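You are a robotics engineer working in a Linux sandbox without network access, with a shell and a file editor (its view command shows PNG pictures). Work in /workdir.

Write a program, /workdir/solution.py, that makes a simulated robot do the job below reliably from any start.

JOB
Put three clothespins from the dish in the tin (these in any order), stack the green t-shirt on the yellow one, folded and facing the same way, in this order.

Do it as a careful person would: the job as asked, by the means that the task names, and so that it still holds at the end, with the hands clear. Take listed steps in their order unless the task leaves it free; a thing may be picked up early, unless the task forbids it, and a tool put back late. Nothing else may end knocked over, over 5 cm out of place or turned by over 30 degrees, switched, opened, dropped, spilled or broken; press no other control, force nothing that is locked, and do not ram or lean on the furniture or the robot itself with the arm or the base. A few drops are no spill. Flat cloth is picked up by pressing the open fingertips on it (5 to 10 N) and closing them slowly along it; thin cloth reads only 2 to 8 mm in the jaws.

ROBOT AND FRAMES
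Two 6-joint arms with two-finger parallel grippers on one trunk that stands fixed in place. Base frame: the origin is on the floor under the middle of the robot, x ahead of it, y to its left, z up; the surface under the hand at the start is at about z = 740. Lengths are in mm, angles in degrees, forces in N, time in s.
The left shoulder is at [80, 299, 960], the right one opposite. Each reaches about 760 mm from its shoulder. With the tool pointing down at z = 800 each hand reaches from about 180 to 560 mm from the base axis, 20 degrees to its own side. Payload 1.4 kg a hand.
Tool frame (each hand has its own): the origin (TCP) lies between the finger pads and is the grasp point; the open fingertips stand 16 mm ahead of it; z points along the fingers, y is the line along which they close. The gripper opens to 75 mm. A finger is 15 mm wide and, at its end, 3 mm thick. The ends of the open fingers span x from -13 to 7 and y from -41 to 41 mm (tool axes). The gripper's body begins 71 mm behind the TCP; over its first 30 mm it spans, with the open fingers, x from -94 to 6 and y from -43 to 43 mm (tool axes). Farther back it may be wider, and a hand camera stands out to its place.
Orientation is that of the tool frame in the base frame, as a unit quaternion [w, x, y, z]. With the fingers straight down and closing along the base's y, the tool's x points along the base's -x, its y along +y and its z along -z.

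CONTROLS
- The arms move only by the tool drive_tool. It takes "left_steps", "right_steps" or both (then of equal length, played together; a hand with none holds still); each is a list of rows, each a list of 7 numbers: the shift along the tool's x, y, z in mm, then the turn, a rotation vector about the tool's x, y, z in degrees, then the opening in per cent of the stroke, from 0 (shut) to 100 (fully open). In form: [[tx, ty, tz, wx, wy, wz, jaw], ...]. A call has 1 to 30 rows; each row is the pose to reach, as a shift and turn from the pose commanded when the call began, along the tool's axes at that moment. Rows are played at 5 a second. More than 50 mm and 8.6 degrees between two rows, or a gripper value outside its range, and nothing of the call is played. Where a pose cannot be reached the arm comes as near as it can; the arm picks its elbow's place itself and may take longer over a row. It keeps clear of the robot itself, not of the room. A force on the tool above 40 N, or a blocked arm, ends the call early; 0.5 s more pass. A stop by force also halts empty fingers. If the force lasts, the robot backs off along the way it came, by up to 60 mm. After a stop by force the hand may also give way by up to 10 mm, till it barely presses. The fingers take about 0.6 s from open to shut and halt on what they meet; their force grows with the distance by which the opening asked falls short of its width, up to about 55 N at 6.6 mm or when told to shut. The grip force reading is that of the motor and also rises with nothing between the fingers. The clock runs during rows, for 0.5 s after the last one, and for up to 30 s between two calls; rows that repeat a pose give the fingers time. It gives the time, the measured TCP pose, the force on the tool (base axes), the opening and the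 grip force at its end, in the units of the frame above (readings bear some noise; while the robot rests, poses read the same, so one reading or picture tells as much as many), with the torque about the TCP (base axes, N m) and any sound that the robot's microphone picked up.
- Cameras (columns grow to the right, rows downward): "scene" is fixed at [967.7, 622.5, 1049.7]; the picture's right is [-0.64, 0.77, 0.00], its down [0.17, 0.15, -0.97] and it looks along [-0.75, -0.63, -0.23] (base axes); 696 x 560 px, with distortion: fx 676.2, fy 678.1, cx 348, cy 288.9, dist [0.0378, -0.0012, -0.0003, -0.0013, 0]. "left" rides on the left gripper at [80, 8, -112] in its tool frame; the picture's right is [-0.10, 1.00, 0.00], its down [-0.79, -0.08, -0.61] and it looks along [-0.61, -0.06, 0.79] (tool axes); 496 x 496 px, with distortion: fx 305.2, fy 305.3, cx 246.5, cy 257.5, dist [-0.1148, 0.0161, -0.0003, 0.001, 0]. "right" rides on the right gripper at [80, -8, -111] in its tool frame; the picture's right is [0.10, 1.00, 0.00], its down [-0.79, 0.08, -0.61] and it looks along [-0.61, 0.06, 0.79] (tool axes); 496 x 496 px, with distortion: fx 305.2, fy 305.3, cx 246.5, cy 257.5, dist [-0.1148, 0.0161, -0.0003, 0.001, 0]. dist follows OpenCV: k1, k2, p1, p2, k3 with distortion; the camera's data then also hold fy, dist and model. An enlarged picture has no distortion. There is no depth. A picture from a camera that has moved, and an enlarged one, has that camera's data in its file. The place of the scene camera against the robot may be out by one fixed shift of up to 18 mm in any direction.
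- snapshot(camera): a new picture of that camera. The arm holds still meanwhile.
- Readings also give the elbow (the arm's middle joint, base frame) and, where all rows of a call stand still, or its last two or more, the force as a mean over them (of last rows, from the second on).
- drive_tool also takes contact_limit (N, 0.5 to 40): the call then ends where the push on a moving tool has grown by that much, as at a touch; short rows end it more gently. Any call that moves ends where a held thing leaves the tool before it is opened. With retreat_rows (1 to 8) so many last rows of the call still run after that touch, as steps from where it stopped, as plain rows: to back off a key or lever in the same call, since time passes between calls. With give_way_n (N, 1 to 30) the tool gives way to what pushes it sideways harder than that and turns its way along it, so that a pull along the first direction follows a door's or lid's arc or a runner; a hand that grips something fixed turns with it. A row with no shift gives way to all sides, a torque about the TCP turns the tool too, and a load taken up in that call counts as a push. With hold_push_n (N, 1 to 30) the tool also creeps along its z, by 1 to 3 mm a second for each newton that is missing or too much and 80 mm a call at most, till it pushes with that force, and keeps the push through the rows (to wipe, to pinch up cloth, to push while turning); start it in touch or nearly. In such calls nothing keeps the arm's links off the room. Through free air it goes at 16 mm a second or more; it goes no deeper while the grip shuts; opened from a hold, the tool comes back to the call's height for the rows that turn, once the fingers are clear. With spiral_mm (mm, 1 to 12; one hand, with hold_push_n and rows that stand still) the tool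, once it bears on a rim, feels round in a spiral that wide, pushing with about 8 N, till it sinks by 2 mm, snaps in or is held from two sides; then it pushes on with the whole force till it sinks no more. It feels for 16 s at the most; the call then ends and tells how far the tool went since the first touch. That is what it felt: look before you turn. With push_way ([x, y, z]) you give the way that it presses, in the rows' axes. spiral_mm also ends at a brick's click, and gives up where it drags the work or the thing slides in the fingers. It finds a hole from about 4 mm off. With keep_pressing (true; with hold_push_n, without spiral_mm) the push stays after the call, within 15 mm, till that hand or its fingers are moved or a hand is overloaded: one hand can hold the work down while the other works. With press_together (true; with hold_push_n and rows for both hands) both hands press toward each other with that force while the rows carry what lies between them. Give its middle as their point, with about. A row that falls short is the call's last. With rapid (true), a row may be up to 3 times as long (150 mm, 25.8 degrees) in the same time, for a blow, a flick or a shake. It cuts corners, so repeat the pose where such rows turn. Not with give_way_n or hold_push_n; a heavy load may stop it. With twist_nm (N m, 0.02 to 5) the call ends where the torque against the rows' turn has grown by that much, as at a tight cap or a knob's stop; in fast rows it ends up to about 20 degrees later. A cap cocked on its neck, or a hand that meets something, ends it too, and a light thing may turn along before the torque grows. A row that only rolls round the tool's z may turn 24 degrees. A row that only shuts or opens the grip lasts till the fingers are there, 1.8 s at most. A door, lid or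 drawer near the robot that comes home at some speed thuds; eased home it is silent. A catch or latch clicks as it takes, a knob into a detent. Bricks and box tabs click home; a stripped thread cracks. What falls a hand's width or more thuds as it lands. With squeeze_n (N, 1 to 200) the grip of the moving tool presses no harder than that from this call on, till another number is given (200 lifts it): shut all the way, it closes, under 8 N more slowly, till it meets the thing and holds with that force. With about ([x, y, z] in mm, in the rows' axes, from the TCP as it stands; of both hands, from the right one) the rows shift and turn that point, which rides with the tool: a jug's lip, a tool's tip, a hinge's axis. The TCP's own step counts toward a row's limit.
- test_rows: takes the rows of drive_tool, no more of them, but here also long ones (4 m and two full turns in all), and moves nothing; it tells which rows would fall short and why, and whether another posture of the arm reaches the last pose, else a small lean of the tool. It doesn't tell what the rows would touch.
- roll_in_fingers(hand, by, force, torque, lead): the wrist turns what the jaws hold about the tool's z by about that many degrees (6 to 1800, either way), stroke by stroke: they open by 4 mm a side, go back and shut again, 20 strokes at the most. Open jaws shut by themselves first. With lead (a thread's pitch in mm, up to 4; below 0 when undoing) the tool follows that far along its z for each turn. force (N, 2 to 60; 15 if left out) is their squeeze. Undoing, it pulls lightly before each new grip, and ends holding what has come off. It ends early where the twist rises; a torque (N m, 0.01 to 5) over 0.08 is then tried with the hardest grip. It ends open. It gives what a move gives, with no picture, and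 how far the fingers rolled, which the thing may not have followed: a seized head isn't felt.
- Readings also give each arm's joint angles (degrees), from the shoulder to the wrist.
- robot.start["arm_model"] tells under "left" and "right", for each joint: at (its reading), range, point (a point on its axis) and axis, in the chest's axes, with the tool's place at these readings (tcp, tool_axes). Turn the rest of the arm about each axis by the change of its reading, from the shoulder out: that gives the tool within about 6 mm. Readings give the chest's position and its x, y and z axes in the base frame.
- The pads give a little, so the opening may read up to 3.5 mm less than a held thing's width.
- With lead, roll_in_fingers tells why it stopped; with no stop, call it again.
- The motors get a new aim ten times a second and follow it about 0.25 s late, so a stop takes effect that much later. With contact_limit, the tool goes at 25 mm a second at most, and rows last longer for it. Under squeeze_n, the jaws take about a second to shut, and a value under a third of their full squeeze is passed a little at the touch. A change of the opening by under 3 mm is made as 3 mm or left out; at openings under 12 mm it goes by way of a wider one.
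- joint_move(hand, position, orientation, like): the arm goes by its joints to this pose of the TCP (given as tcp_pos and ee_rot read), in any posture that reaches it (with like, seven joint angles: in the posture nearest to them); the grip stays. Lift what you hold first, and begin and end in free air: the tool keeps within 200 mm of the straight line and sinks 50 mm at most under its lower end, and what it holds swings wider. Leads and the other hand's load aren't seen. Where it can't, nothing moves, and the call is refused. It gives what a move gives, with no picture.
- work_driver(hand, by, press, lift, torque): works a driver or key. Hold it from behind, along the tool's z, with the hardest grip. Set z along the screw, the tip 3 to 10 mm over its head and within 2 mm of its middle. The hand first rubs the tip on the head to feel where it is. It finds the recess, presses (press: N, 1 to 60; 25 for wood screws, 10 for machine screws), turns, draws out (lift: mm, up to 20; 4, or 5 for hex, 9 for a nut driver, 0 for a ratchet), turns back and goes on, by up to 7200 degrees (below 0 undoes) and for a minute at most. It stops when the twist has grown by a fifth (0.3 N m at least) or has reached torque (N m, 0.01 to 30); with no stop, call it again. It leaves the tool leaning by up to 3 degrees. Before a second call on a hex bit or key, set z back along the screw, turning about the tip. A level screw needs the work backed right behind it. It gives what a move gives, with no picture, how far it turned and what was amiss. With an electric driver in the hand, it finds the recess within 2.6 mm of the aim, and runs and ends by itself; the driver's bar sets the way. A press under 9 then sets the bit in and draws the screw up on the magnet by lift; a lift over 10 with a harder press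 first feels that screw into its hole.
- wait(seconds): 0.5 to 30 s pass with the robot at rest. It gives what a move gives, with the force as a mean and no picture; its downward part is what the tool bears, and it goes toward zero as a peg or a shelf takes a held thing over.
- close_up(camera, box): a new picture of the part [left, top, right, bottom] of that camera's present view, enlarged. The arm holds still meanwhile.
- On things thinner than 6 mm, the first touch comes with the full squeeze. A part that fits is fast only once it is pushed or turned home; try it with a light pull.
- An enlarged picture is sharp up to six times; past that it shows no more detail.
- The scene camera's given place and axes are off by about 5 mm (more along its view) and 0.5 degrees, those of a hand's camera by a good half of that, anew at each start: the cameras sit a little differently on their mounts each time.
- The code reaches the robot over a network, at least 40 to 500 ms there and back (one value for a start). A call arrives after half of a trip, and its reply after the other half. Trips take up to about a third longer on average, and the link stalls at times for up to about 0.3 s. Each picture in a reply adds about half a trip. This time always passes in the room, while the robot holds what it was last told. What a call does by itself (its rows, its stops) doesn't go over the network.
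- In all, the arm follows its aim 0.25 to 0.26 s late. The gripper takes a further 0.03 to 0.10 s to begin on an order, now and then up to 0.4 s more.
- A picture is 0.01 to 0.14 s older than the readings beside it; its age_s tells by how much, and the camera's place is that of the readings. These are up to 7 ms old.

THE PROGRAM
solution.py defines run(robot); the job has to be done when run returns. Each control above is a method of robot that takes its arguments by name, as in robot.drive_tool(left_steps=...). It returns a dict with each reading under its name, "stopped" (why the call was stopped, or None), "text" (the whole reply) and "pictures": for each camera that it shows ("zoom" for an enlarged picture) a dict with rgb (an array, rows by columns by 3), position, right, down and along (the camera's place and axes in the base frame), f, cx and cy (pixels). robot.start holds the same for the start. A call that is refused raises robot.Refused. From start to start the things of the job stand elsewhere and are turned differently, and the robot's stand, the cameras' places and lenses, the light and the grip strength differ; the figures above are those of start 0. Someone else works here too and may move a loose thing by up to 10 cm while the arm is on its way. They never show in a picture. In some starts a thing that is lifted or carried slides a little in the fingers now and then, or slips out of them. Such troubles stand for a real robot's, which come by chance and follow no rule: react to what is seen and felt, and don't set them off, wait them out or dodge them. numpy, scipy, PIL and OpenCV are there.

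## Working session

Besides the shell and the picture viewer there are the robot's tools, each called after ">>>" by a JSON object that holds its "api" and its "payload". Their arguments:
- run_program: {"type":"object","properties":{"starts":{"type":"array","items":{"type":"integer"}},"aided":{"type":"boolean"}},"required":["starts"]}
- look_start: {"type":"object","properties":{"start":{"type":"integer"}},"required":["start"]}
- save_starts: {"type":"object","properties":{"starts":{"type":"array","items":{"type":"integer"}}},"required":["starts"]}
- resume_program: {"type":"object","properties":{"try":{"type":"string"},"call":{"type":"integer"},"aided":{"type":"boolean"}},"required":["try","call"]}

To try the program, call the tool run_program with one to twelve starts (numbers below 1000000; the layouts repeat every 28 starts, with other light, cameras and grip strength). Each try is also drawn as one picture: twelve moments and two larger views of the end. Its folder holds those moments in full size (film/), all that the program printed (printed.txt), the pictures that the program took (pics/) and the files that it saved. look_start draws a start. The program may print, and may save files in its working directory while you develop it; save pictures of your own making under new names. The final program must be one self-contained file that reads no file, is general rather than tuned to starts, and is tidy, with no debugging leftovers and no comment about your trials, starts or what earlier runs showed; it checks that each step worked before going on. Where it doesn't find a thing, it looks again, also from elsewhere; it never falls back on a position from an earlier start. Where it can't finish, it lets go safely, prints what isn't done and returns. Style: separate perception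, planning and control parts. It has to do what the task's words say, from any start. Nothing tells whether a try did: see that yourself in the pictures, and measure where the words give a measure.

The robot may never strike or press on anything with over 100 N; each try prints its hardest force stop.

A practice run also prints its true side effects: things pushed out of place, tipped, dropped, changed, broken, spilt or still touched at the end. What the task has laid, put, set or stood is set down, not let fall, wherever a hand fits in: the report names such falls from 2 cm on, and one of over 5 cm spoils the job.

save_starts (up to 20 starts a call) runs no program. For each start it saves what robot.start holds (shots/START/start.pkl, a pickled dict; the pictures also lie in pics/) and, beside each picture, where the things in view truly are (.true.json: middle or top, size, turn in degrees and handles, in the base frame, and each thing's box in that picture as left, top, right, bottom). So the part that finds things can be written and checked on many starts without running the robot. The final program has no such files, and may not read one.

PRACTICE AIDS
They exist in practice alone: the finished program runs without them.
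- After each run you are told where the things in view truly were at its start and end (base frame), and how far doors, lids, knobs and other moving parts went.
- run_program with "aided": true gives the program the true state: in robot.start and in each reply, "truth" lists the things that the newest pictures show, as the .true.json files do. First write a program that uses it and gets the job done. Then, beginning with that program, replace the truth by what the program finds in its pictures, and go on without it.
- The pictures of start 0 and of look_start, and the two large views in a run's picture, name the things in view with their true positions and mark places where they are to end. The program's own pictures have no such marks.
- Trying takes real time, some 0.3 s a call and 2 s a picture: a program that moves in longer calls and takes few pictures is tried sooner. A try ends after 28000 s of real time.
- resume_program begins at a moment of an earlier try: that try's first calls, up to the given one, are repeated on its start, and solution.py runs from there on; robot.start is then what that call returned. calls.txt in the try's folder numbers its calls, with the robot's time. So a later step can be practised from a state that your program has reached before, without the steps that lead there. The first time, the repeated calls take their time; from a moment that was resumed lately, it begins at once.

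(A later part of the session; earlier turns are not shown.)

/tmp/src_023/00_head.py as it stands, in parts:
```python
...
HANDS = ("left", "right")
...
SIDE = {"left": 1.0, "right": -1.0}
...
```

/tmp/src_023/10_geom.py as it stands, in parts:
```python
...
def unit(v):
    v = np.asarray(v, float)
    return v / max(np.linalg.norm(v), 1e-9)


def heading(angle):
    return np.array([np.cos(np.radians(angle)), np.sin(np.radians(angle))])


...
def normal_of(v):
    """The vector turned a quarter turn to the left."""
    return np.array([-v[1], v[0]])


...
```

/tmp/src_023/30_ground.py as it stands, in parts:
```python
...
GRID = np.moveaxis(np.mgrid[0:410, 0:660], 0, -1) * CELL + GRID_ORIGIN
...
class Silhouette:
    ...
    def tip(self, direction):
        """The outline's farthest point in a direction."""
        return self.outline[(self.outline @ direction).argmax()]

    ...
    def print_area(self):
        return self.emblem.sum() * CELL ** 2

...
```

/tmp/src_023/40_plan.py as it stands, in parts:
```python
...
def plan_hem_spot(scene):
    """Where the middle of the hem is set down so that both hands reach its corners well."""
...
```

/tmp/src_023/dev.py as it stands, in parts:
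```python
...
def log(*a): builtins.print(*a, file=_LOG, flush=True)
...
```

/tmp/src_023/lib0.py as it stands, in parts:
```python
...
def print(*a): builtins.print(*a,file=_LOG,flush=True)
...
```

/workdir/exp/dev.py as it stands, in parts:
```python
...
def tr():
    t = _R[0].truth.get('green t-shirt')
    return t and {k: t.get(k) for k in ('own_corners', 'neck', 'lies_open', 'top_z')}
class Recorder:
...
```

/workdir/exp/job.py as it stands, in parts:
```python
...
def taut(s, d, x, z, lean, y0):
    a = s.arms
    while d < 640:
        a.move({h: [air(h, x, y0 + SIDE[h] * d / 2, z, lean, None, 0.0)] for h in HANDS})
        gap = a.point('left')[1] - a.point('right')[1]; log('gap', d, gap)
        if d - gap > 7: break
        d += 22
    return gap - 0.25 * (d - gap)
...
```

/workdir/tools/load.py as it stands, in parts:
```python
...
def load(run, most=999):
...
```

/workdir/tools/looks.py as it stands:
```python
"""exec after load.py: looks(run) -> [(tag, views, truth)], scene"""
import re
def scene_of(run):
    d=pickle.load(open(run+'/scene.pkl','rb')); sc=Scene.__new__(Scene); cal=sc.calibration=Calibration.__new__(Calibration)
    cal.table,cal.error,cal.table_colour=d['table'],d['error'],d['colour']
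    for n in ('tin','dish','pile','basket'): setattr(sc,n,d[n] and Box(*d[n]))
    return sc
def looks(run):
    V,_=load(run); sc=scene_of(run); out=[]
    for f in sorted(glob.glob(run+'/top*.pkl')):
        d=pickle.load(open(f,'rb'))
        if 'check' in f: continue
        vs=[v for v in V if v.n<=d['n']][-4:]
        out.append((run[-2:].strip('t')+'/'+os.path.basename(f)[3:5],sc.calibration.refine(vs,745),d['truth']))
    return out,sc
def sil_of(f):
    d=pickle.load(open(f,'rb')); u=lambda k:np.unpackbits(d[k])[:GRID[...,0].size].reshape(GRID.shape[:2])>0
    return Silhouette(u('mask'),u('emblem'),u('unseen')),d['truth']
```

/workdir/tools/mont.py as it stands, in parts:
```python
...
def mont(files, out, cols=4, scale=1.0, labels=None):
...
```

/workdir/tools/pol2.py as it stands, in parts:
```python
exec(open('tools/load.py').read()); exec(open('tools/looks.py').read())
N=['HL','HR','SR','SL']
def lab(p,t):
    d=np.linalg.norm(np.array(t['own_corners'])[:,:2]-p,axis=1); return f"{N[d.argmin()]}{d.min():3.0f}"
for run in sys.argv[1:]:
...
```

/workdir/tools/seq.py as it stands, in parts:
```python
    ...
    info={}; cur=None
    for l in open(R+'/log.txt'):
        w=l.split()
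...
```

```bash
cd /workdir && cat > /tmp/t1.py <<'E'
exec(open('tools/load.py').read()); exec(open('tools/looks.py').read())
N=['HL','HR','SR','SL']
def lab(p,t):
    d=np.linalg.norm(np.array(t['own_corners'])[:,:2]-p,axis=1); return f"{N[d.argmin()]}{d.min():3.0f}"
rows=[]; ims=[]
for run in sorted(glob.glob('runs/02[023]_*')):
    info={};cur=None;prev=''
    for l in open(run+'/log.txt'):
        w=l.split()
        if not w: continue
        if w[0]=='LOOK' and w[1]!='none': cur=int(w[1]); info[cur]=prev or info.get(cur-1,''); prev=''
        elif w[0]=='HOLD': prev+=w[1]
        elif w[0]=='LENGTH': prev+=' air'
        elif w[0]=='TAUT': prev+=' '+w[1]
    for f in sorted(glob.glob(run+'/top*.pkl')):
        k=int(f.split('top')[1][:2]); how=info.get(k,'')
        if not ('air' in how or 'diag' in how): continue
        s,t=sil_of(f)
        if not t or not t['own_corners']: continue
        ends={h:s.tip(heading(115*SIDE[h])) for h in HANDS}; base=ends['left']-ends['right']; away=-normal_of(unit(base)); far=s.tip(away)
        depth=(far-ends['left'])@away; dl,dr=(np.linalg.norm(ends[h]-far) for h in HANDS)
        blunt=(s.mask&(np.linalg.norm(GRID-far,axis=-1)<90)).sum()*4/(np.pi*90**2)*360
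        rows.append((round(depth),f"{run[5:].replace('start','')}/{k:<2} {how:18} area {s.area/1000:4.0f} base {np.linalg.norm(base):4.0f} depth {depth:4.0f} dl {dl:4.0f} dr {dr:4.0f} ang {blunt:4.0f} print {s.print_area():5.0f} L {lab(ends['left'],t)} far {lab(far,t)} R {lab(ends['right'],t)}",f[:-3]+'jpg'))
rows.sort()
for i,r in enumerate(rows): print(i,r[1])
mont([cv2.resize(cv2.imread(r[2])[40:],(180,158),interpolation=cv2.INTER_AREA) for r in rows],'v/a.jpg',11,1.0,[str(i) for i in range(len(rows))])
E
timeout 500 python3 /tmp/t1.py
```

```text
0 022_25/3  None air 403       area   41 base  404 depth   98 dl  193 dr  258 ang  129 print     0 L SR  9 far HL 15 R SL 60
1 020_15/4   air 413 air 446   area   36 base  448 depth   99 dl  238 dr  252 ang  153 print   820 L HL 14 far HR 75 R SR 32
2 020_23/19  air 397 air 527   area   42 base  480 depth  123 dl  180 dr  370 ang  160 print  1560 L HL  7 far SL112 R SR  9
3 020_6/9   air 419 air       area   41 base  319 depth  131 dl  163 dr  257 ang  143 print    64 L SL 11 far SL166 R SR 20
4 022_23/3  None air 377       area   43 base  411 depth  131 dl  334 dr  167 ang  135 print   448 L SR 59 far HL139 R SL  9
5 023_1/21 diagonal           area   25 base  178 depth  138 dl  168 dr  161 ang  142 print     0 L SR 60 far SL 83 R HL 16
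6 023_4/4  None air 364       area   43 base  381 depth  144 dl  183 dr  305 ang  122 print  1636 L HR 17 far HL 14 R SL121
7 023_9/13 None air 475       area   44 base  463 depth  144 dl  220 dr  330 ang  137 print     0 L SR  5 far HL 16 R SL 14
8 022_5/3  None air 415       area   58 base  442 depth  150 dl  294 dr  242 ang  140 print     0 L HR  4 far HL 92 R SL 19
9 023_25/8  corner air 448     area   48 base  473 depth  151 dl  297 dr  264 ang  130 print     0 L SR 20 far HR 60 R HL 10
10 023_9/11 corner air 424     area   57 base  461 depth  156 dl  342 dr  221 ang  144 print     0 L SL 21 far HL  4 R SR 10
11 020_23/4   air 407 air 491   area   59 base  514 depth  172 dl  319 dr  300 ang  101 print   308 L SR 15 far HR  7 R HL 12
12 023_25/17 corner air 411     area   53 base  448 depth  175 dl  361 dr  220 ang  103 print     0 L SL 39 far HL  3 R HR  2
13 023_1/8  corner air         area   24 base  152 depth  182 dl  204 dr  192 ang   84 print     0 L SR 68 far HR 36 R HL 73
14 023_4/8  corner air 500     area   48 base  474 depth  183 dl  255 dr  348 ang  115 print     0 L HL 12 far HR 22 R SR 12
15 023_23/6  corner air 424     area   51 base  420 depth  184 dl  282 dr  277 ang   98 print  1892 L SL 47 far HL  9 R HR 21
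16 020_12/4   air 402 air 482   area   46 base  446 depth  185 dl  270 dr  311 ang  100 print  1700 L SL 18 far HL 13 R HR  0
17 020_23/8   air 413 air 469   area   57 base  464 depth  186 dl  310 dr  284 ang   98 print     0 L HR 15 far SR 19 R SL 63
18 022_23/11 None air 337       area   62 base  378 depth  196 dl  209 dr  362 ang  127 print   204 L SR 13 far SL149 R HR 70
19 023_9/6  corner air 422     area   63 base  468 depth  198 dl  307 dr  306 ang  104 print  2752 L SL 49 far HL  9 R HR  5
20 020_6/19  air 394 air 496   area   47 base  394 depth  199 dl  309 dr  255 ang   92 print  1396 L SL 17 far HL  4 R HR  9
21 023_25/10 None air 505       area   48 base  454 depth  204 dl  312 dr  299 ang  101 print   836 L SR  7 far HR  2 R HL  5
22 022_12/12 hem air 436        area   52 base  408 depth  206 dl  344 dr  245 ang  108 print     0 L SR 89 far SL  7 R HL  3
23 023_2/7  corner air 428     area   66 base  430 depth  206 dl  301 dr  294 ang   93 print     0 L SR 34 far HR 10 R SL 20
24 023_12/7  corner air 396     area   54 base  403 depth  218 dl  348 dr  254 ang   93 print     0 L HR 30 far SR 10 R SL 21
25 020_6/11  air 486           area   54 base  482 depth  221 dl  299 dr  356 ang   94 print  1632 L HL 13 far HR 10 R SR  2
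26 022_0/16 None air 375       area   58 base  425 depth  222 dl  318 dr  298 ang   99 print     0 L SL121 far SR  8 R HL 38
27 022_14/14 None air 423       area   65 base  410 depth  225 dl  245 dr  386 ang  105 print     0 L HL 25 far HR 15 R SR180
28 022_12/19 None air 506       area   53 base  409 depth  227 dl  311 dr  300 ang  121 print     0 L HL 26 far SL  4 R SR 22
29 022_14/10 hem air 462        area   68 base  383 depth  229 dl  397 dr  237 ang  108 print   692 L SR214 far HR 24 R HL  6
30 022_2/5  None air 514       area   50 base  424 depth  232 dl  340 dr  291 ang   94 print     0 L SR 11 far HR  5 R HL  4
31 023_0/3  None air 423       area   55 base  402 depth  232 dl  318 dr  296 ang  104 print     0 L SL 18 far HR  8 R SR 43
32 023_1/10 None air 420       area   65 base  394 depth  234 dl  285 dr  329 ang  138 print     0 L HL 42 far HR 13 R SR 13
33 023_3/3  None air 490       area   57 base  460 depth  235 dl  368 dr  294 ang  100 print  1436 L SR  3 far HR  5 R HL 10
34 022_14/3  None air 468       area   50 base  392 depth  237 dl  340 dr  280 ang  103 print   708 L SR  6 far HR  8 R HL 17
35 022_23/16 side air 388       area   83 base  441 depth  237 dl  264 dr  401 ang  127 print  1884 L HR 65 far HL 52 R SR 97
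36 022_23/8  None air 413       area   68 base  434 depth  238 dl  343 dr  303 ang   91 print  1404 L SL152 far HR111 R HL 91
37 023_23/3  None air 416       area   74 base  448 depth  240 dl  339 dr  317 ang  100 print     4 L SR 36 far HR 10 R HL 39
38 022_10/3  None air 456       area   81 base  488 depth  242 dl  408 dr  290 ang  111 print     0 L SR 38 far SL  2 R HL  8
39 022_2/15 None air 456       area   69 base  416 depth  247 dl  303 dr  344 ang  103 print  1688 L SL 76 far SR  7 R HR 12
40 020_6/4   air 438 air 487   area   67 base  488 depth  250 dl  408 dr  300 ang  102 print     0 L SR  5 far SL 13 R HL 11
41 023_9/9  None air 394       area   74 base  450 depth  254 dl  392 dr  296 ang  109 print     0 L SR 50 far SL  9 R HL 18
42 023_10/3  None air 408       area   79 base  415 depth  261 dl  319 dr  349 ang   99 print   368 L SR 39 far HR  3 R SL 13
43 022_5/15 None air 384       area   99 base  419 depth  262 dl  274 dr  427 ang   99 print  1820 L SL107 far SR 16 R HL  6
44 023_1/19 corner air 398     area   67 base  378 depth  263 dl  341 dr  309 ang  100 print   628 L SR  4 far HR  7 R HL136
45 023_2/9  diagonal 452       area   82 base  452 depth  264 dl  427 dr  289 ang   95 print     0 L SL 46 far SR 12 R HR  4
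46 023_5/9  corner air 454     area   75 base  430 depth  264 dl  287 dr  413 ang  140 print  3220 L HL  6 far SL 38 R SR  2
47 022_3/3  None air 374       area   81 base  461 depth  266 dl  343 dr  361 ang   93 print     0 L HR  5 far SR  4 R SL 35
48 023_0/5  corner air 488     area   72 base  424 depth  267 dl  347 dr  335 ang  109 print     0 L HR 10 far SR  1 R SL 11
49 023_25/5  corner air 462     area   81 base  462 depth  270 dl  295 dr  438 ang  113 print     0 L HL  3 far SL 15 R SR 31
50 023_5/6  corner air 394     area   78 base  429 depth  272 dl  346 dr  346 ang  105 print     0 L SR133 far SL  4 R HL  7
51 022_12/3  None air 473       area   74 base  431 depth  278 dl  413 dr  305 ang  139 print  2396 L SL 24 far SR 65 R HR  2
52 023_23/8  diagonal 453       area   83 base  456 depth  278 dl  384 dr  338 ang  103 print  2464 L SL 61 far SR  8 R HR 16
53 023_25/19 diagonal 478       area   75 base  420 depth  278 dl  383 dr  320 ang  101 print  1912 L SL 36 far SR  3 R HR 17
54 023_25/13 corner air 492     area   83 base  448 depth  281 dl  290 dr  468 ang  112 print     0 L HR  3 far SR 10 R SL  7
55 022_0/3  None air 374       area   96 base  400 depth  283 dl  349 dr  344 ang  176 print   444 L SR 14 far HR142 R SL 43
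56 020_12/12  air 451           area   92 base  446 depth  284 dl  294 dr  467 ang  107 print     0 L SL 33 far HL 18 R SR 11
57 020_15/13  air 472           area   74 base  448 depth  285 dl  425 dr  315 ang   95 print     0 L SL 36 far SR  6 R HR  6
58 023_25/3  None air 409       area   92 base  462 depth  285 dl  320 dr  426 ang   98 print     0 L HR  6 far SR  7 R SL 42
59 022_10/6  None air 469       area   93 base  491 depth  286 dl  317 dr  456 ang  112 print     0 L HR 10 far SR  7 R SL  2
60 022_4/3  None air 435       area   95 base  459 depth  289 dl  338 dr  405 ang  109 print     0 L HR  6 far SR 17 R SL 50
61 020_23/11  air 444           area   88 base  498 depth  291 dl  442 dr  335 ang  101 print     0 L SR 18 far SL 13 R HL  7
62 020_23/12  air 444           area   88 base  506 depth  291 dl  452 dr  332 ang   86 print     0 L SR 24 far SL  8 R HL  7
63 022_5/11 hem air 455        area   88 base  418 depth  291 dl  457 dr  299 ang  101 print     0 L SL 13 far HR 13 R SR 11
64 023_9/3  None air 434       area  101 base  455 depth  292 dl  325 dr  427 ang   99 print     0 L SR 19 far HR  7 R SL  5
65 022_12/16 None air 477       area   87 base  458 depth  294 dl  429 dr  328 ang   98 print     0 L SR 43 far SL  6 R HL  1
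66 022_23/20 None air 368       area   87 base  408 depth  294 dl  404 dr  321 ang  139 print     0 L SR 22 far SL 97 R HL 53
67 023_1/12 corner air 480     area   76 base  400 depth  297 dl  431 dr  310 ang  102 print     0 L SL 16 far SR  1 R HR 59
68 023_4/6  None air 391       area   74 base  375 depth  297 dl  334 dr  372 ang   99 print     0 L HR 14 far SR  6 R SL 91
69 020_15/7   air 510           area   69 base  442 depth  299 dl  319 dr  444 ang   96 print     0 L HL 14 far SL  6 R SR 16
70 023_4/10 diagonal 504       area   96 base  485 depth  300 dl  338 dr  446 ang  101 print  3236 L HL 13 far SL  7 R SR  9
71 022_0/10 hem air 480        area   86 base  398 depth  305 dl  316 dr  438 ang  138 print     0 L HL 44 far SL 22 R SR  2
72 022_2/8  None air 470       area   95 base  456 depth  305 dl  474 dr  319 ang  107 print  2500 L SL 12 far SR  7 R HR 20
73 023_3/5  diagonal 456       area   91 base  450 depth  305 dl  443 dr  331 ang  108 print  1312 L SL 15 far SR  1 R HR 26
74 023_2/3  None air 485       area  101 base  446 depth  307 dl  367 dr  393 ang  177 print     0 L SL 12 far HL139 R SR 16
75 023_1/16 None air 472       area   77 base  358 depth  309 dl  442 dr  311 ang  108 print   968 L SL 11 far SR  7 R HR 26
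76 023_2/4  diagonal 434       area   55 base  418 depth  309 dl  344 dr  407 ang   92 print     0 L HL 10 far SL  4 R SR  8
77 020_12/15  air 459           area   97 base  454 depth  310 dl  322 dr  482 ang  111 print  1060 L HL 46 far SL 13 R SR  6
78 023_5/3  None air 427       area   93 base  414 depth  310 dl  339 dr  416 ang  110 print  1316 L HL  4 far SL  4 R SR 55
79 023_9/15 None air 465       area   94 base  457 depth  310 dl  423 dr  352 ang   97 print  2424 L SR 14 far HL  1 R SL 11
80 023_3/13 corner air 455     area  106 base  413 depth  314 dl  322 dr  465 ang   97 print     0 L SL 35 far HL  9 R SR 37
81 020_23/14  air 532           area  100 base  519 depth  317 dl  494 dr  346 ang  102 print     0 L SR 15 far SL 10 R HL  1
82 023_9/17 corner air 448     area   99 base  465 depth  320 dl  463 dr  345 ang  104 print  2072 L SL 25 far SR  3 R HR 15
83 020_1/3   air 477           area   85 base  406 depth  322 dl  332 dr  459 ang   99 print  2576 L HL 10 far SL  8 R SR 16
84 022_2/3  None air 420       area   81 base  303 depth  326 dl  331 dr  406 ang   71 print     0 L HR 70 far SR 23 R SL 80
85 020_12/7   air 466           area   88 base  456 depth  328 dl  465 dr  352 ang   92 print     0 L SR 25 far SL  7 R HL  2
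86 023_10/5  corner air 422     area  130 base  474 depth  328 dl  343 dr  497 ang  101 print     0 L SL 16 far HL  8 R SR  4
87 020_12/18  air 492           area   94 base  446 depth  329 dl  468 dr  347 ang   92 print     0 L SR 24 far SL 14 R HL  4
88 020_6/14  air 485           area   80 base  468 depth  329 dl  466 dr  357 ang  105 print     0 L SR 14 far SL 11 R HL  9
89 023_15/3  None air 482       area   92 base  446 depth  329 dl  350 dr  464 ang  108 print  3224 L HL  5 far SL  3 R SR 16
90 023_3/9  corner air 474     area   98 base  446 depth  330 dl  358 dr  451 ang  117 print     0 L HR  3 far SR 14 R SL 18
91 023_12/3  None air 473       area  109 base  422 depth  331 dl  451 dr  351 ang   99 print     0 L SL  8 far HR 16 R SR  9
92 022_1/3  None air 473       area   80 base  365 depth  336 dl  350 dr  428 ang  104 print  2292 L HL  9 far SL  6 R SR 25
93 022_15/3  None air 480       area   93 base  446 depth  337 dl  356 dr  472 ang  103 print  2692 L HL  9 far SL  9 R SR 14
94 023_1/5  None air 515       area   97 base  362 depth  346 dl  358 dr  439 ang  101 print   120 L SR 20 far HR 13 R SL  7
95 023_1/3  None air 474       area   87 base  348 depth  348 dl  356 dr  443 ang  102 print     0 L HR  9 far SR  5 R SL  9
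```

View /workdir/v/a.jpg

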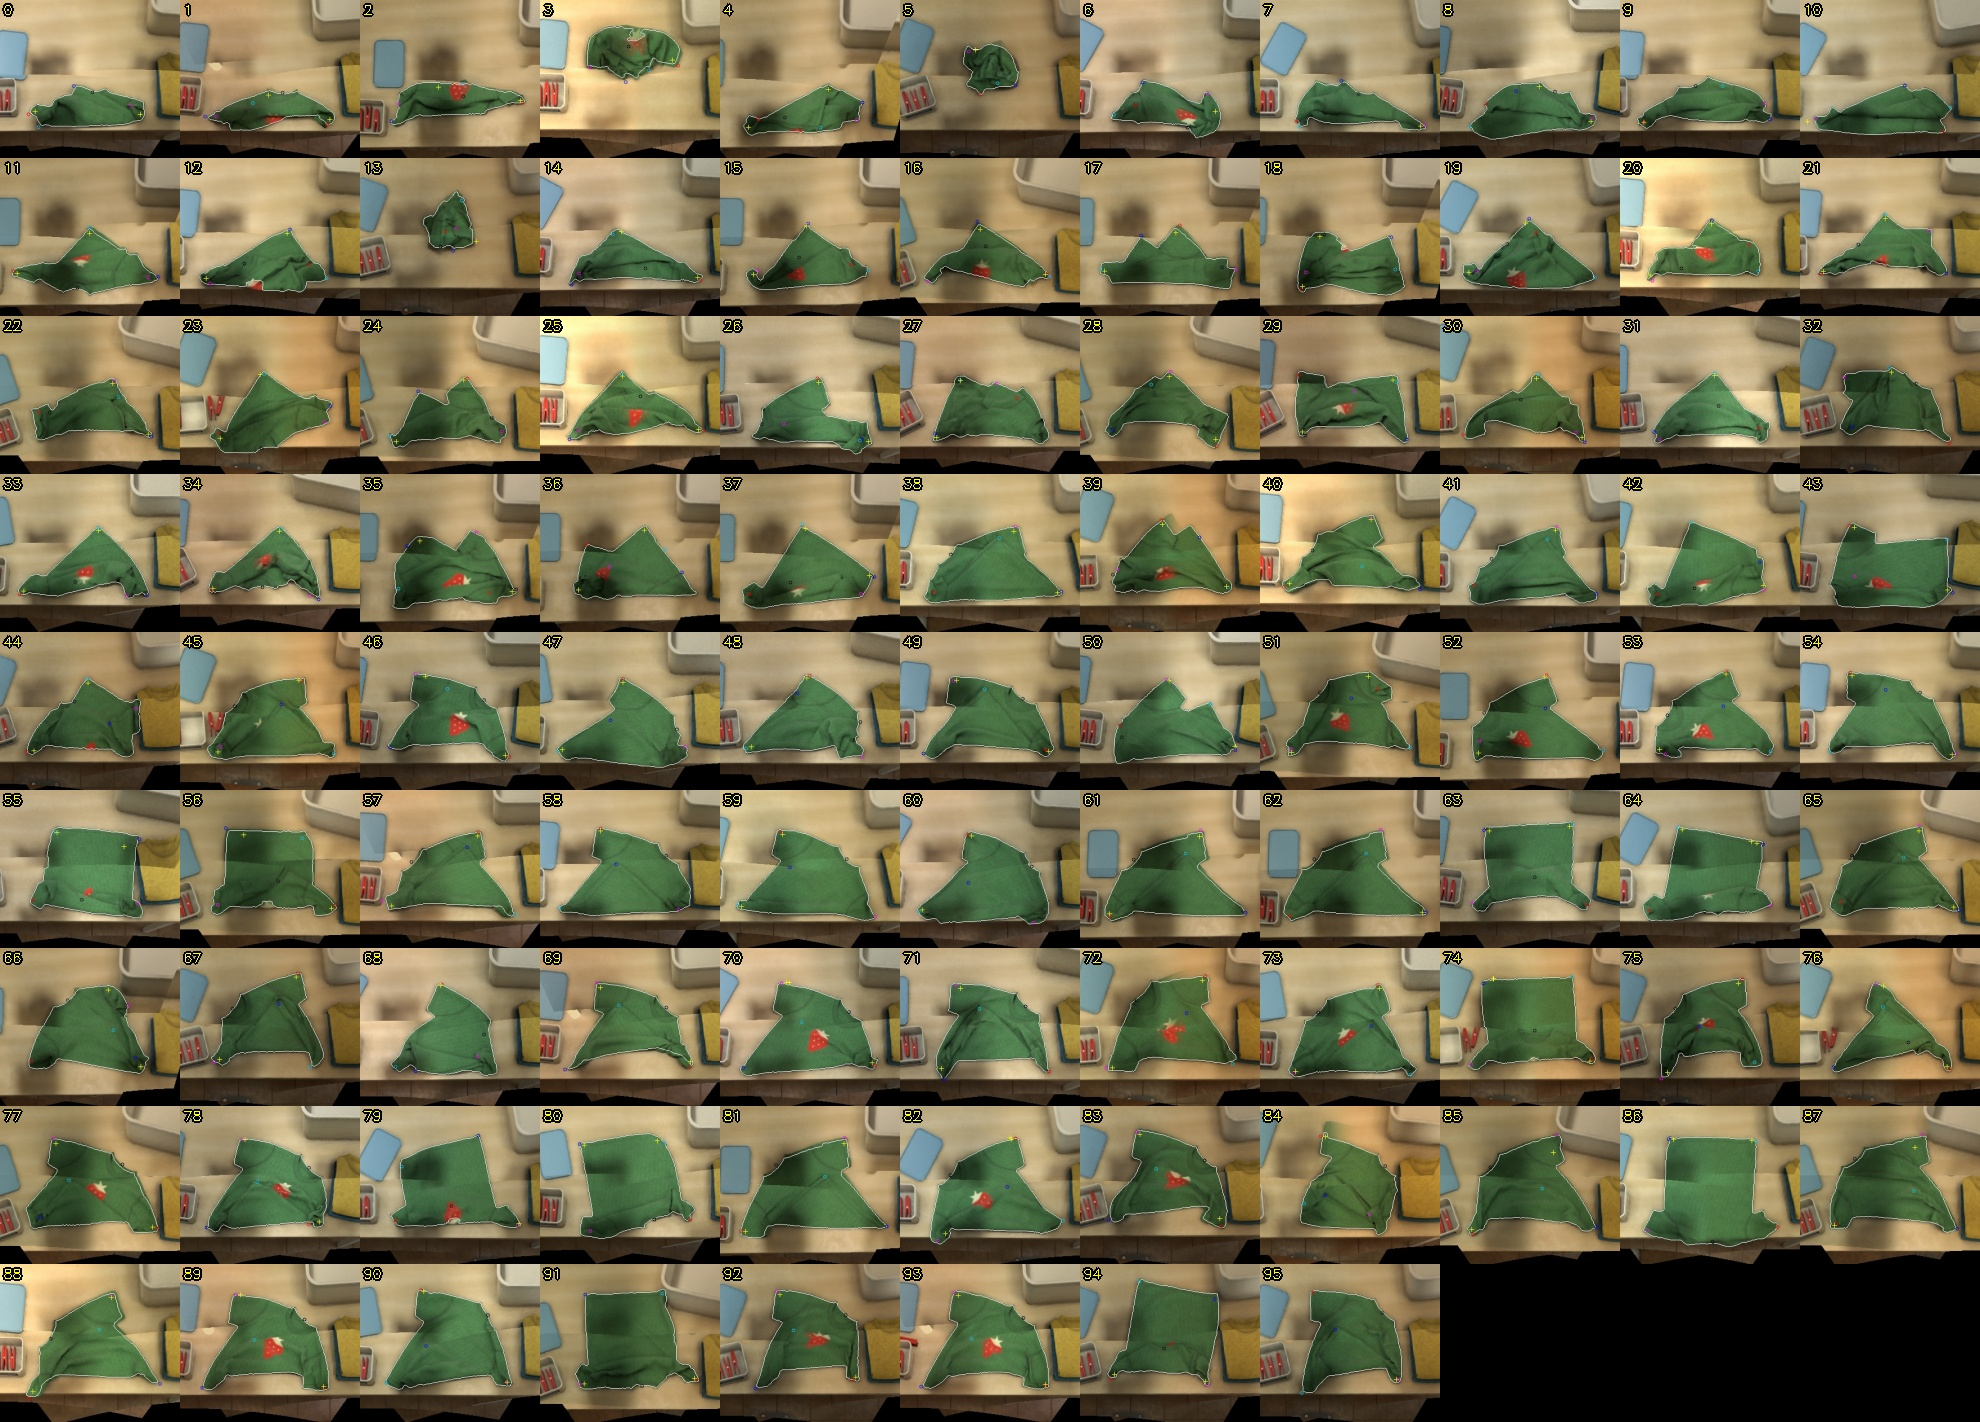

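```bash
cd /workdir && cat > /tmp/t2.py <<'E'
import glob,re,ast,numpy as np
np.set_printoptions(precision=0,suppress=True,linewidth=200)
for run in sorted(glob.glob('runs/023_*')):
    hold=None;taut=None;end=None
    for l in open(run+'/log.txt'):
        if l.startswith('HOLD'): hold=l.split()[1]; taut=None
        elif l.startswith('TAUT') and hold=='sleeves': taut=(l.split()[1],ast.literal_eval(l[l.index('{'):]))
        elif 'lay_toward r' in l: end=re.findall(r'\[([^\]]*)\]',l)
        elif l.startswith('LOOK') and taut:
            t=ast.literal_eval(l[l.index('{'):]); a=np.array(taut[1]['own_corners']); b=np.array(t['own_corners'])
            print(run[9:],l.split()[1],'taut',taut[0],'air H',a[0],a[1],'Sz',a[2:,2],'neck',np.array(taut[1]['neck'])[[0,2]],'| H',b[0,:2],b[1,:2],'neck',np.array(t['neck'])[:2],'area',l.split()[6]); taut=None
E
python3 /tmp/t2.py; python3 - <<'E'
exec(open('/workdir/tools/load.py').read()); exec(open('/workdir/tools/looks.py').read())
for run in sorted(glob.glob('/workdir/runs/023_*')): print(run[-7:],plan_hem_spot(scene_of(run)),end='; ')
E
```

```text
start0 6 taut 330 air H [ 488.  133. 1008.] [ 455.  103. 1232.] Sz [1251.  831.] neck [ 453. 1014.] | H [496. 130.] [302. 112.] neck [ 486. -189.] area 97684
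start0 7 taut 404 air H [447.  90. 935.] [ 474. -204.  928.] Sz [1246. 1237.] neck [ 523. 1273.] | H [506. 138.] [ 539. -156.] neck [350. -88.] area 89116
start1 6 taut 356 air H [ 475. -257. 1029.] [528.  28. 972.] Sz [1218. 1237.] neck [ 433. 1325.] | H [ 431. -216.] [514.  48.] neck [315. -66.] area 56076
start1 13 taut 410 air H [471. 162. 996.] [ 447. -136.  938.] Sz [1265. 1216.] neck [ 535. 1228.] | H [458. 158.] [ 496. -112.] neck [384. -23.] area 61244
start1 14 taut 355 air H [ 525.   21. 1150.] [ 475. -221. 1264.] Sz [ 947. 1216.] neck [ 439. 1195.] | H [326.  41.] [ 313. -224.] neck [273. -34.] area 33268
start1 17 taut 428 air H [ 464.  158. 1014.] [ 455. -121.  951.] Sz [1266. 1213.] neck [ 517. 1191.] | H [450. 171.] [ 485. -106.] neck [347. -46.] area 55488
start1 20 taut 334 air H [ 447. -224.  949.] [ 478. -210. 1266.] Sz [1216.  844.] neck [ 514. 1049.] | H [ 443. -216.] [ 315. -207.] neck [403. 168.] area 102404
start12 4 taut 411 air H [507. 239. 987.] [474. -57. 970.] Sz [1236. 1247.] neck [ 459. 1212.] | H [463. 300.] [510.  12.] neck [281.  53.] area 70568
start12 8 taut 278 air H [ 436.  201. 1026.] [ 484.  197. 1268.] Sz [1249.  840.] neck [449. 997.] | H [352. 268.] [315. 255.] neck [497. -13.] area 96352
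start12 9 taut 280 air H [465. 186. 917.] [443. -88. 960.] Sz [1245. 1251.] neck [ 558. 1144.] | H [546. 284.] [527.   2.] neck [405.  97.] area 82788
start12 12 taut 280 air H [520. 222. 927.] [505. -80. 962.] Sz [1231. 1163.] neck [ 438. 1168.] | H [572. 319.] [530.  29.] neck [266. 159.] area 97048
start15 4 taut 479 air H [473.  32. 919.] [ 484. -257.  963.] Sz [1256. 1241.] neck [ 524. 1208.] | H [494. -18.] [ 432. -325.] neck [ 371. -163.] area 66312
start2 5 taut 406 air H [455.  -7. 925.] [ 457. -166. 1046.] Sz [1236. 1212.] neck [ 464. 1191.] | H [509.   0.] [ 388. -184.] neck [282. -66.] area 56988
start2 8 taut 290 air H [ 474. -207.  935.] [ 479. -171. 1232.] Sz [1231.  808.] neck [ 540. 1025.] | H [ 529. -218.] [ 294. -156.] neck [436. 157.] area 104404
start23 7 taut 307 air H [ 474.  -79. 1252.] [ 471. -111.  942.] Sz [ 824. 1257.] neck [ 424. 1037.] | H [292. -33.] [521. -74.] neck [398. 339.] area 115580
start23 9 taut 363 air H [481. 267. 957.] [457. -27. 912.] Sz [1240. 1281.] neck [ 517. 1243.] | H [499. 322.] [540.  35.] neck [356. 184.] area 81416
start25 6 taut 406 air H [467.  61. 935.] [ 464. -239. 1008.] Sz [1234. 1249.] neck [ 536. 1235.] | H [528.  65.] [ 437. -197.] neck [340. -53.] area 73440
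start25 11 taut 333 air H [ 507. -205.  953.] [ 481. -174. 1265.] Sz [1239.  855.] neck [ 500. 1051.] | H [ 506. -222.] [ 314. -188.] neck [437.  99.] area 82288
start25 14 taut 458 air H [ 471. -161.  930.] [454. 139. 927.] Sz [1264. 1268.] neck [ 519. 1199.] | H [ 524. -167.] [519. 141.] neck [367. -19.] area 92964
start25 18 taut 331 air H [ 473. -173. 1266.] [ 458. -201.  959.] Sz [ 861. 1236.] neck [ 519. 1073.] | H [ 314. -183.] [ 453. -216.] neck [405. 190.] area 104492
start25 20 taut 387 air H [470. 173. 965.] [ 445. -111.  924.] Sz [1263. 1236.] neck [ 497. 1281.] | H [457. 167.] [ 511. -124.] neck [347.  44.] area 82200
start3 4 taut 339 air H [ 494. -250.  963.] [ 472. -213. 1267.] Sz [1232.  851.] neck [ 491. 1056.] | H [ 502. -229.] [ 307. -194.] neck [409. 173.] area 108144
start3 6 taut 428 air H [440. 103. 953.] [ 461. -175.  934.] Sz [1268. 1240.] neck [ 509. 1219.] | H [480. 136.] [ 517. -147.] neck [331. -54.] area 78032
start3 10 taut 435 air H [ 495. -241.  971.] [467.  52. 925.] Sz [1244. 1260.] neck [ 512. 1258.] | H [ 508. -197.] [518. 105.] neck [361. -43.] area 79300
start4 9 taut 357 air H [496. 134. 948.] [ 477.  104. 1217.] Sz [1226.  814.] neck [477. 999.] | H [518. 193.] [293. 127.] neck [ 470. -207.] area 115516
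start4 11 taut 452 air H [465.  37. 899.] [ 478. -250.  938.] Sz [1241. 1223.] neck [ 532. 1190.] | H [544.  69.] [ 531. -213.] neck [333. -90.] area 95684
start5 4 taut 386 air H [463.  19. 935.] [ 470. -273.  983.] Sz [1237. 1251.] neck [ 540. 1241.] | H [506.  89.] [ 453. -181.] neck [ 387. -101.] area 69604
start5 7 taut 358 air H [ 475. -247. 1241.] [ 464. -263.  947.] Sz [ 811. 1248.] neck [ 462. 1007.] | H [ 305. -245.] [ 469. -233.] neck [410. 149.] area 114228
start5 10 taut 410 air H [453.  76. 905.] [ 496. -210.  913.] Sz [1241. 1235.] neck [ 527. 1220.] | H [531. 149.] [ 581. -137.] neck [363. -74.] area 98492
start9 7 taut 288 air H [ 494.  -75. 1234.] [ 495. -127.  932.] Sz [ 808. 1238.] neck [ 425. 1022.] | H [306. -90.] [ 493. -136.] neck [388. 145.] area 93648
_start0 [590.  -20.6]; _start1 [580.  -26.5]; start10 [590.   73.1]; start12 [590. 147.]; start15 [ 540.  -120.9]; _start2 [580. -23.]; start23 [590. 123.]; start25 [580. -17.]; _start3 [590.  -5.]; _start4 [590.  -42.7]; _start5 [590.    7.1]; _start9 [540.  61.]; 
```

```bash
cd /workdir && cat > /tmp/t3.py <<'E'
import glob,re,ast,pickle,numpy as np
for run in sorted(glob.glob('runs/023_start'+s)[0] for s in ('12','23','25','1','9','4')):
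    calls=pickle.load(open(run+'/log.pkl','rb')); seq=[]; hold=None
    for l in open(run+'/log.txt'):
        if l.startswith('HOLD'): hold=l.split()[1]
        if '/stretch r' in l:
            r=calls[int(l.split()[0][1:])-1][2]; seq.append((r['left_tcp_pos'][1]-r['right_tcp_pos'][1], r['right_wrist_force'][1]-r['left_wrist_force'][1]))
        elif l.startswith('TAUT'):
            g=np.array(seq); t=float(l.split()[1]); 
            print(run[9:],hold,l.split()[1],'gap',g[0,0].round(),'steps',np.diff(g[:,0]).round().astype(int).tolist(),'pull',g[:,1].round().astype(int).tolist()); seq=[]
E
python3 /tmp/t3.py
```

```text
start1 None 474 gap 409.0 steps [22, 23, 22] pull [4, 2, 2, 4]
start1 None 515 gap 384.0 steps [23, 23, 24, 24, 21, 19] pull [3, 5, 1, 6, 2, 2, 4]
start1 sleeves 356 gap 297.0 steps [24, 21, 18] pull [2, 0, 3, 5]
start1 None 420 gap 423.0 steps [] pull [6]
start1 corner 480 gap 416.0 steps [23, 23, 20] pull [1, 4, 1, 4]
start1 sleeves 410 gap 299.0 steps [24, 24, 23, 23, 20] pull [2, 1, 4, 2, 5, -1]
start1 sleeves 355 gap 299.0 steps [19, 23, 17] pull [3, 1, 5, 7]
start1 None 472 gap 406.0 steps [25, 22, 22] pull [2, 2, 4, 2]
start1 sleeves 428 gap 300.0 steps [24, 23, 22, 23, 21, 18] pull [2, 1, 2, 2, 1, 4, 6]
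start1 corner 398 gap 379.0 steps [21] pull [0, 5]
start1 sleeves 334 gap 298.0 steps [21, 18] pull [2, 4, 7]
start12 None 473 gap 436.0 steps [20, 19] pull [4, 4, 6]
start12 sleeves 411 gap 299.0 steps [24, 23, 24, 24, 20] pull [2, 2, 3, 4, 3, 2]
start12 hem 288 gap 237.0 steps [22, 18, 15] pull [1, -1, 4, 10]
start12 corner 396 gap 400.0 steps [] pull [3]
start12 sleeves 278 gap 283.0 steps [] pull [-2]
start12 sleeves 280 gap 284.0 steps [] pull [4]
start12 hem 211 gap 216.0 steps [] pull [2]
start12 sleeves 280 gap 284.0 steps [] pull [3]
start12 hem 217 gap 220.0 steps [] pull [2]
start23 None 416 gap 419.0 steps [] pull [8]
start23 hem 295 gap 235.0 steps [24, 22, 16] pull [4, 0, -1, 6]
start23 corner 424 gap 427.0 steps [] pull [10]
start23 sleeves 307 gap 294.0 steps [16] pull [6, 8]
start23 diagonal 453 gap 298.0 steps [24, 24, 23, 24, 21, 23, 19] pull [3, 2, -3, 2, 1, 5, 0, 4]
start23 sleeves 363 gap 297.0 steps [23, 24, 20] pull [3, 1, 3, 3]
start23 hem 266 gap 236.0 steps [18, 14] pull [4, 5, 11]
start25 None 409 gap 368.0 steps [22, 21] pull [3, 4, 2]
start25 corner 462 gap 445.0 steps [19] pull [2, 5]
start25 sleeves 406 gap 299.0 steps [22, 25, 25, 21, 18] pull [0, 2, 2, 3, 2, 4]
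start25 corner 448 gap 430.0 steps [20] pull [4, 4]
start25 None 505 gap 425.0 steps [23, 22, 21, 17] pull [0, 4, 5, 6, 7]
start25 sleeves 333 gap 298.0 steps [21, 17] pull [5, 1, 7]
start25 corner 492 gap 454.0 steps [20, 20] pull [2, 2, 5]
start25 sleeves 458 gap 300.0 steps [23, 24, 22, 24, 23, 23, 21] pull [0, 4, 2, 4, 2, 1, -1, 3]
start25 hem 294 gap 234.0 steps [23, 22, 17] pull [1, 2, 4, 6]
start25 corner 411 gap 415.0 steps [] pull [7]
start25 sleeves 331 gap 298.0 steps [20, 17] pull [0, 3, 8]
start25 diagonal 478 gap 299.0 steps [23, 24, 24, 23, 25, 23, 22, 19] pull [2, 3, 2, 2, 1, 0, 2, 3, 5]
start25 sleeves 387 gap 299.0 steps [25, 22, 22, 20] pull [2, 0, 3, 3, 2]
start25 hem 286 gap 233.0 steps [24, 19, 14] pull [6, 3, 5, 9]
start4 None 364 gap 366.0 steps [] pull [9]
start4 None 391 gap 371.0 steps [22] pull [5, 7]
start4 corner 500 gap 461.0 steps [22, 20] pull [0, 4, 6]
start4 sleeves 357 gap 298.0 steps [24, 22, 16] pull [-1, 0, 5, 6]
start4 diagonal 504 gap 299.0 steps [24, 22, 24, 23, 24, 24, 24, 23, 20] pull [5, 2, 1, 0, 1, 2, 4, 0, 4, 5]
start4 sleeves 452 gap 298.0 steps [24, 24, 22, 23, 25, 21, 18] pull [4, 1, -2, 0, 4, 2, 5, 6]
start4 hem 270 gap 232.0 steps [22, 18] pull [-1, 4, 7]
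start9 None 434 gap 417.0 steps [19] pull [7, 7]
start9 hem 270 gap 236.0 steps [21, 16] pull [-1, 4, 8]
start9 corner 422 gap 426.0 steps [] pull [4]
start9 sleeves 288 gap 290.0 steps [] pull [3]
start9 None 394 gap 396.0 steps [] pull [1]
start9 corner 424 gap 428.0 steps [] pull [4]
start9 None 475 gap 480.0 steps [] pull [3]
start9 None 465 gap 468.0 steps [] pull [1]
start9 corner 448 gap 429.0 steps [21] pull [3, 1]
start9 sleeves 406 gap 297.0 steps [23, 23, 23, 25, 18] pull [2, 4, 5, 3, 3, 6]
```

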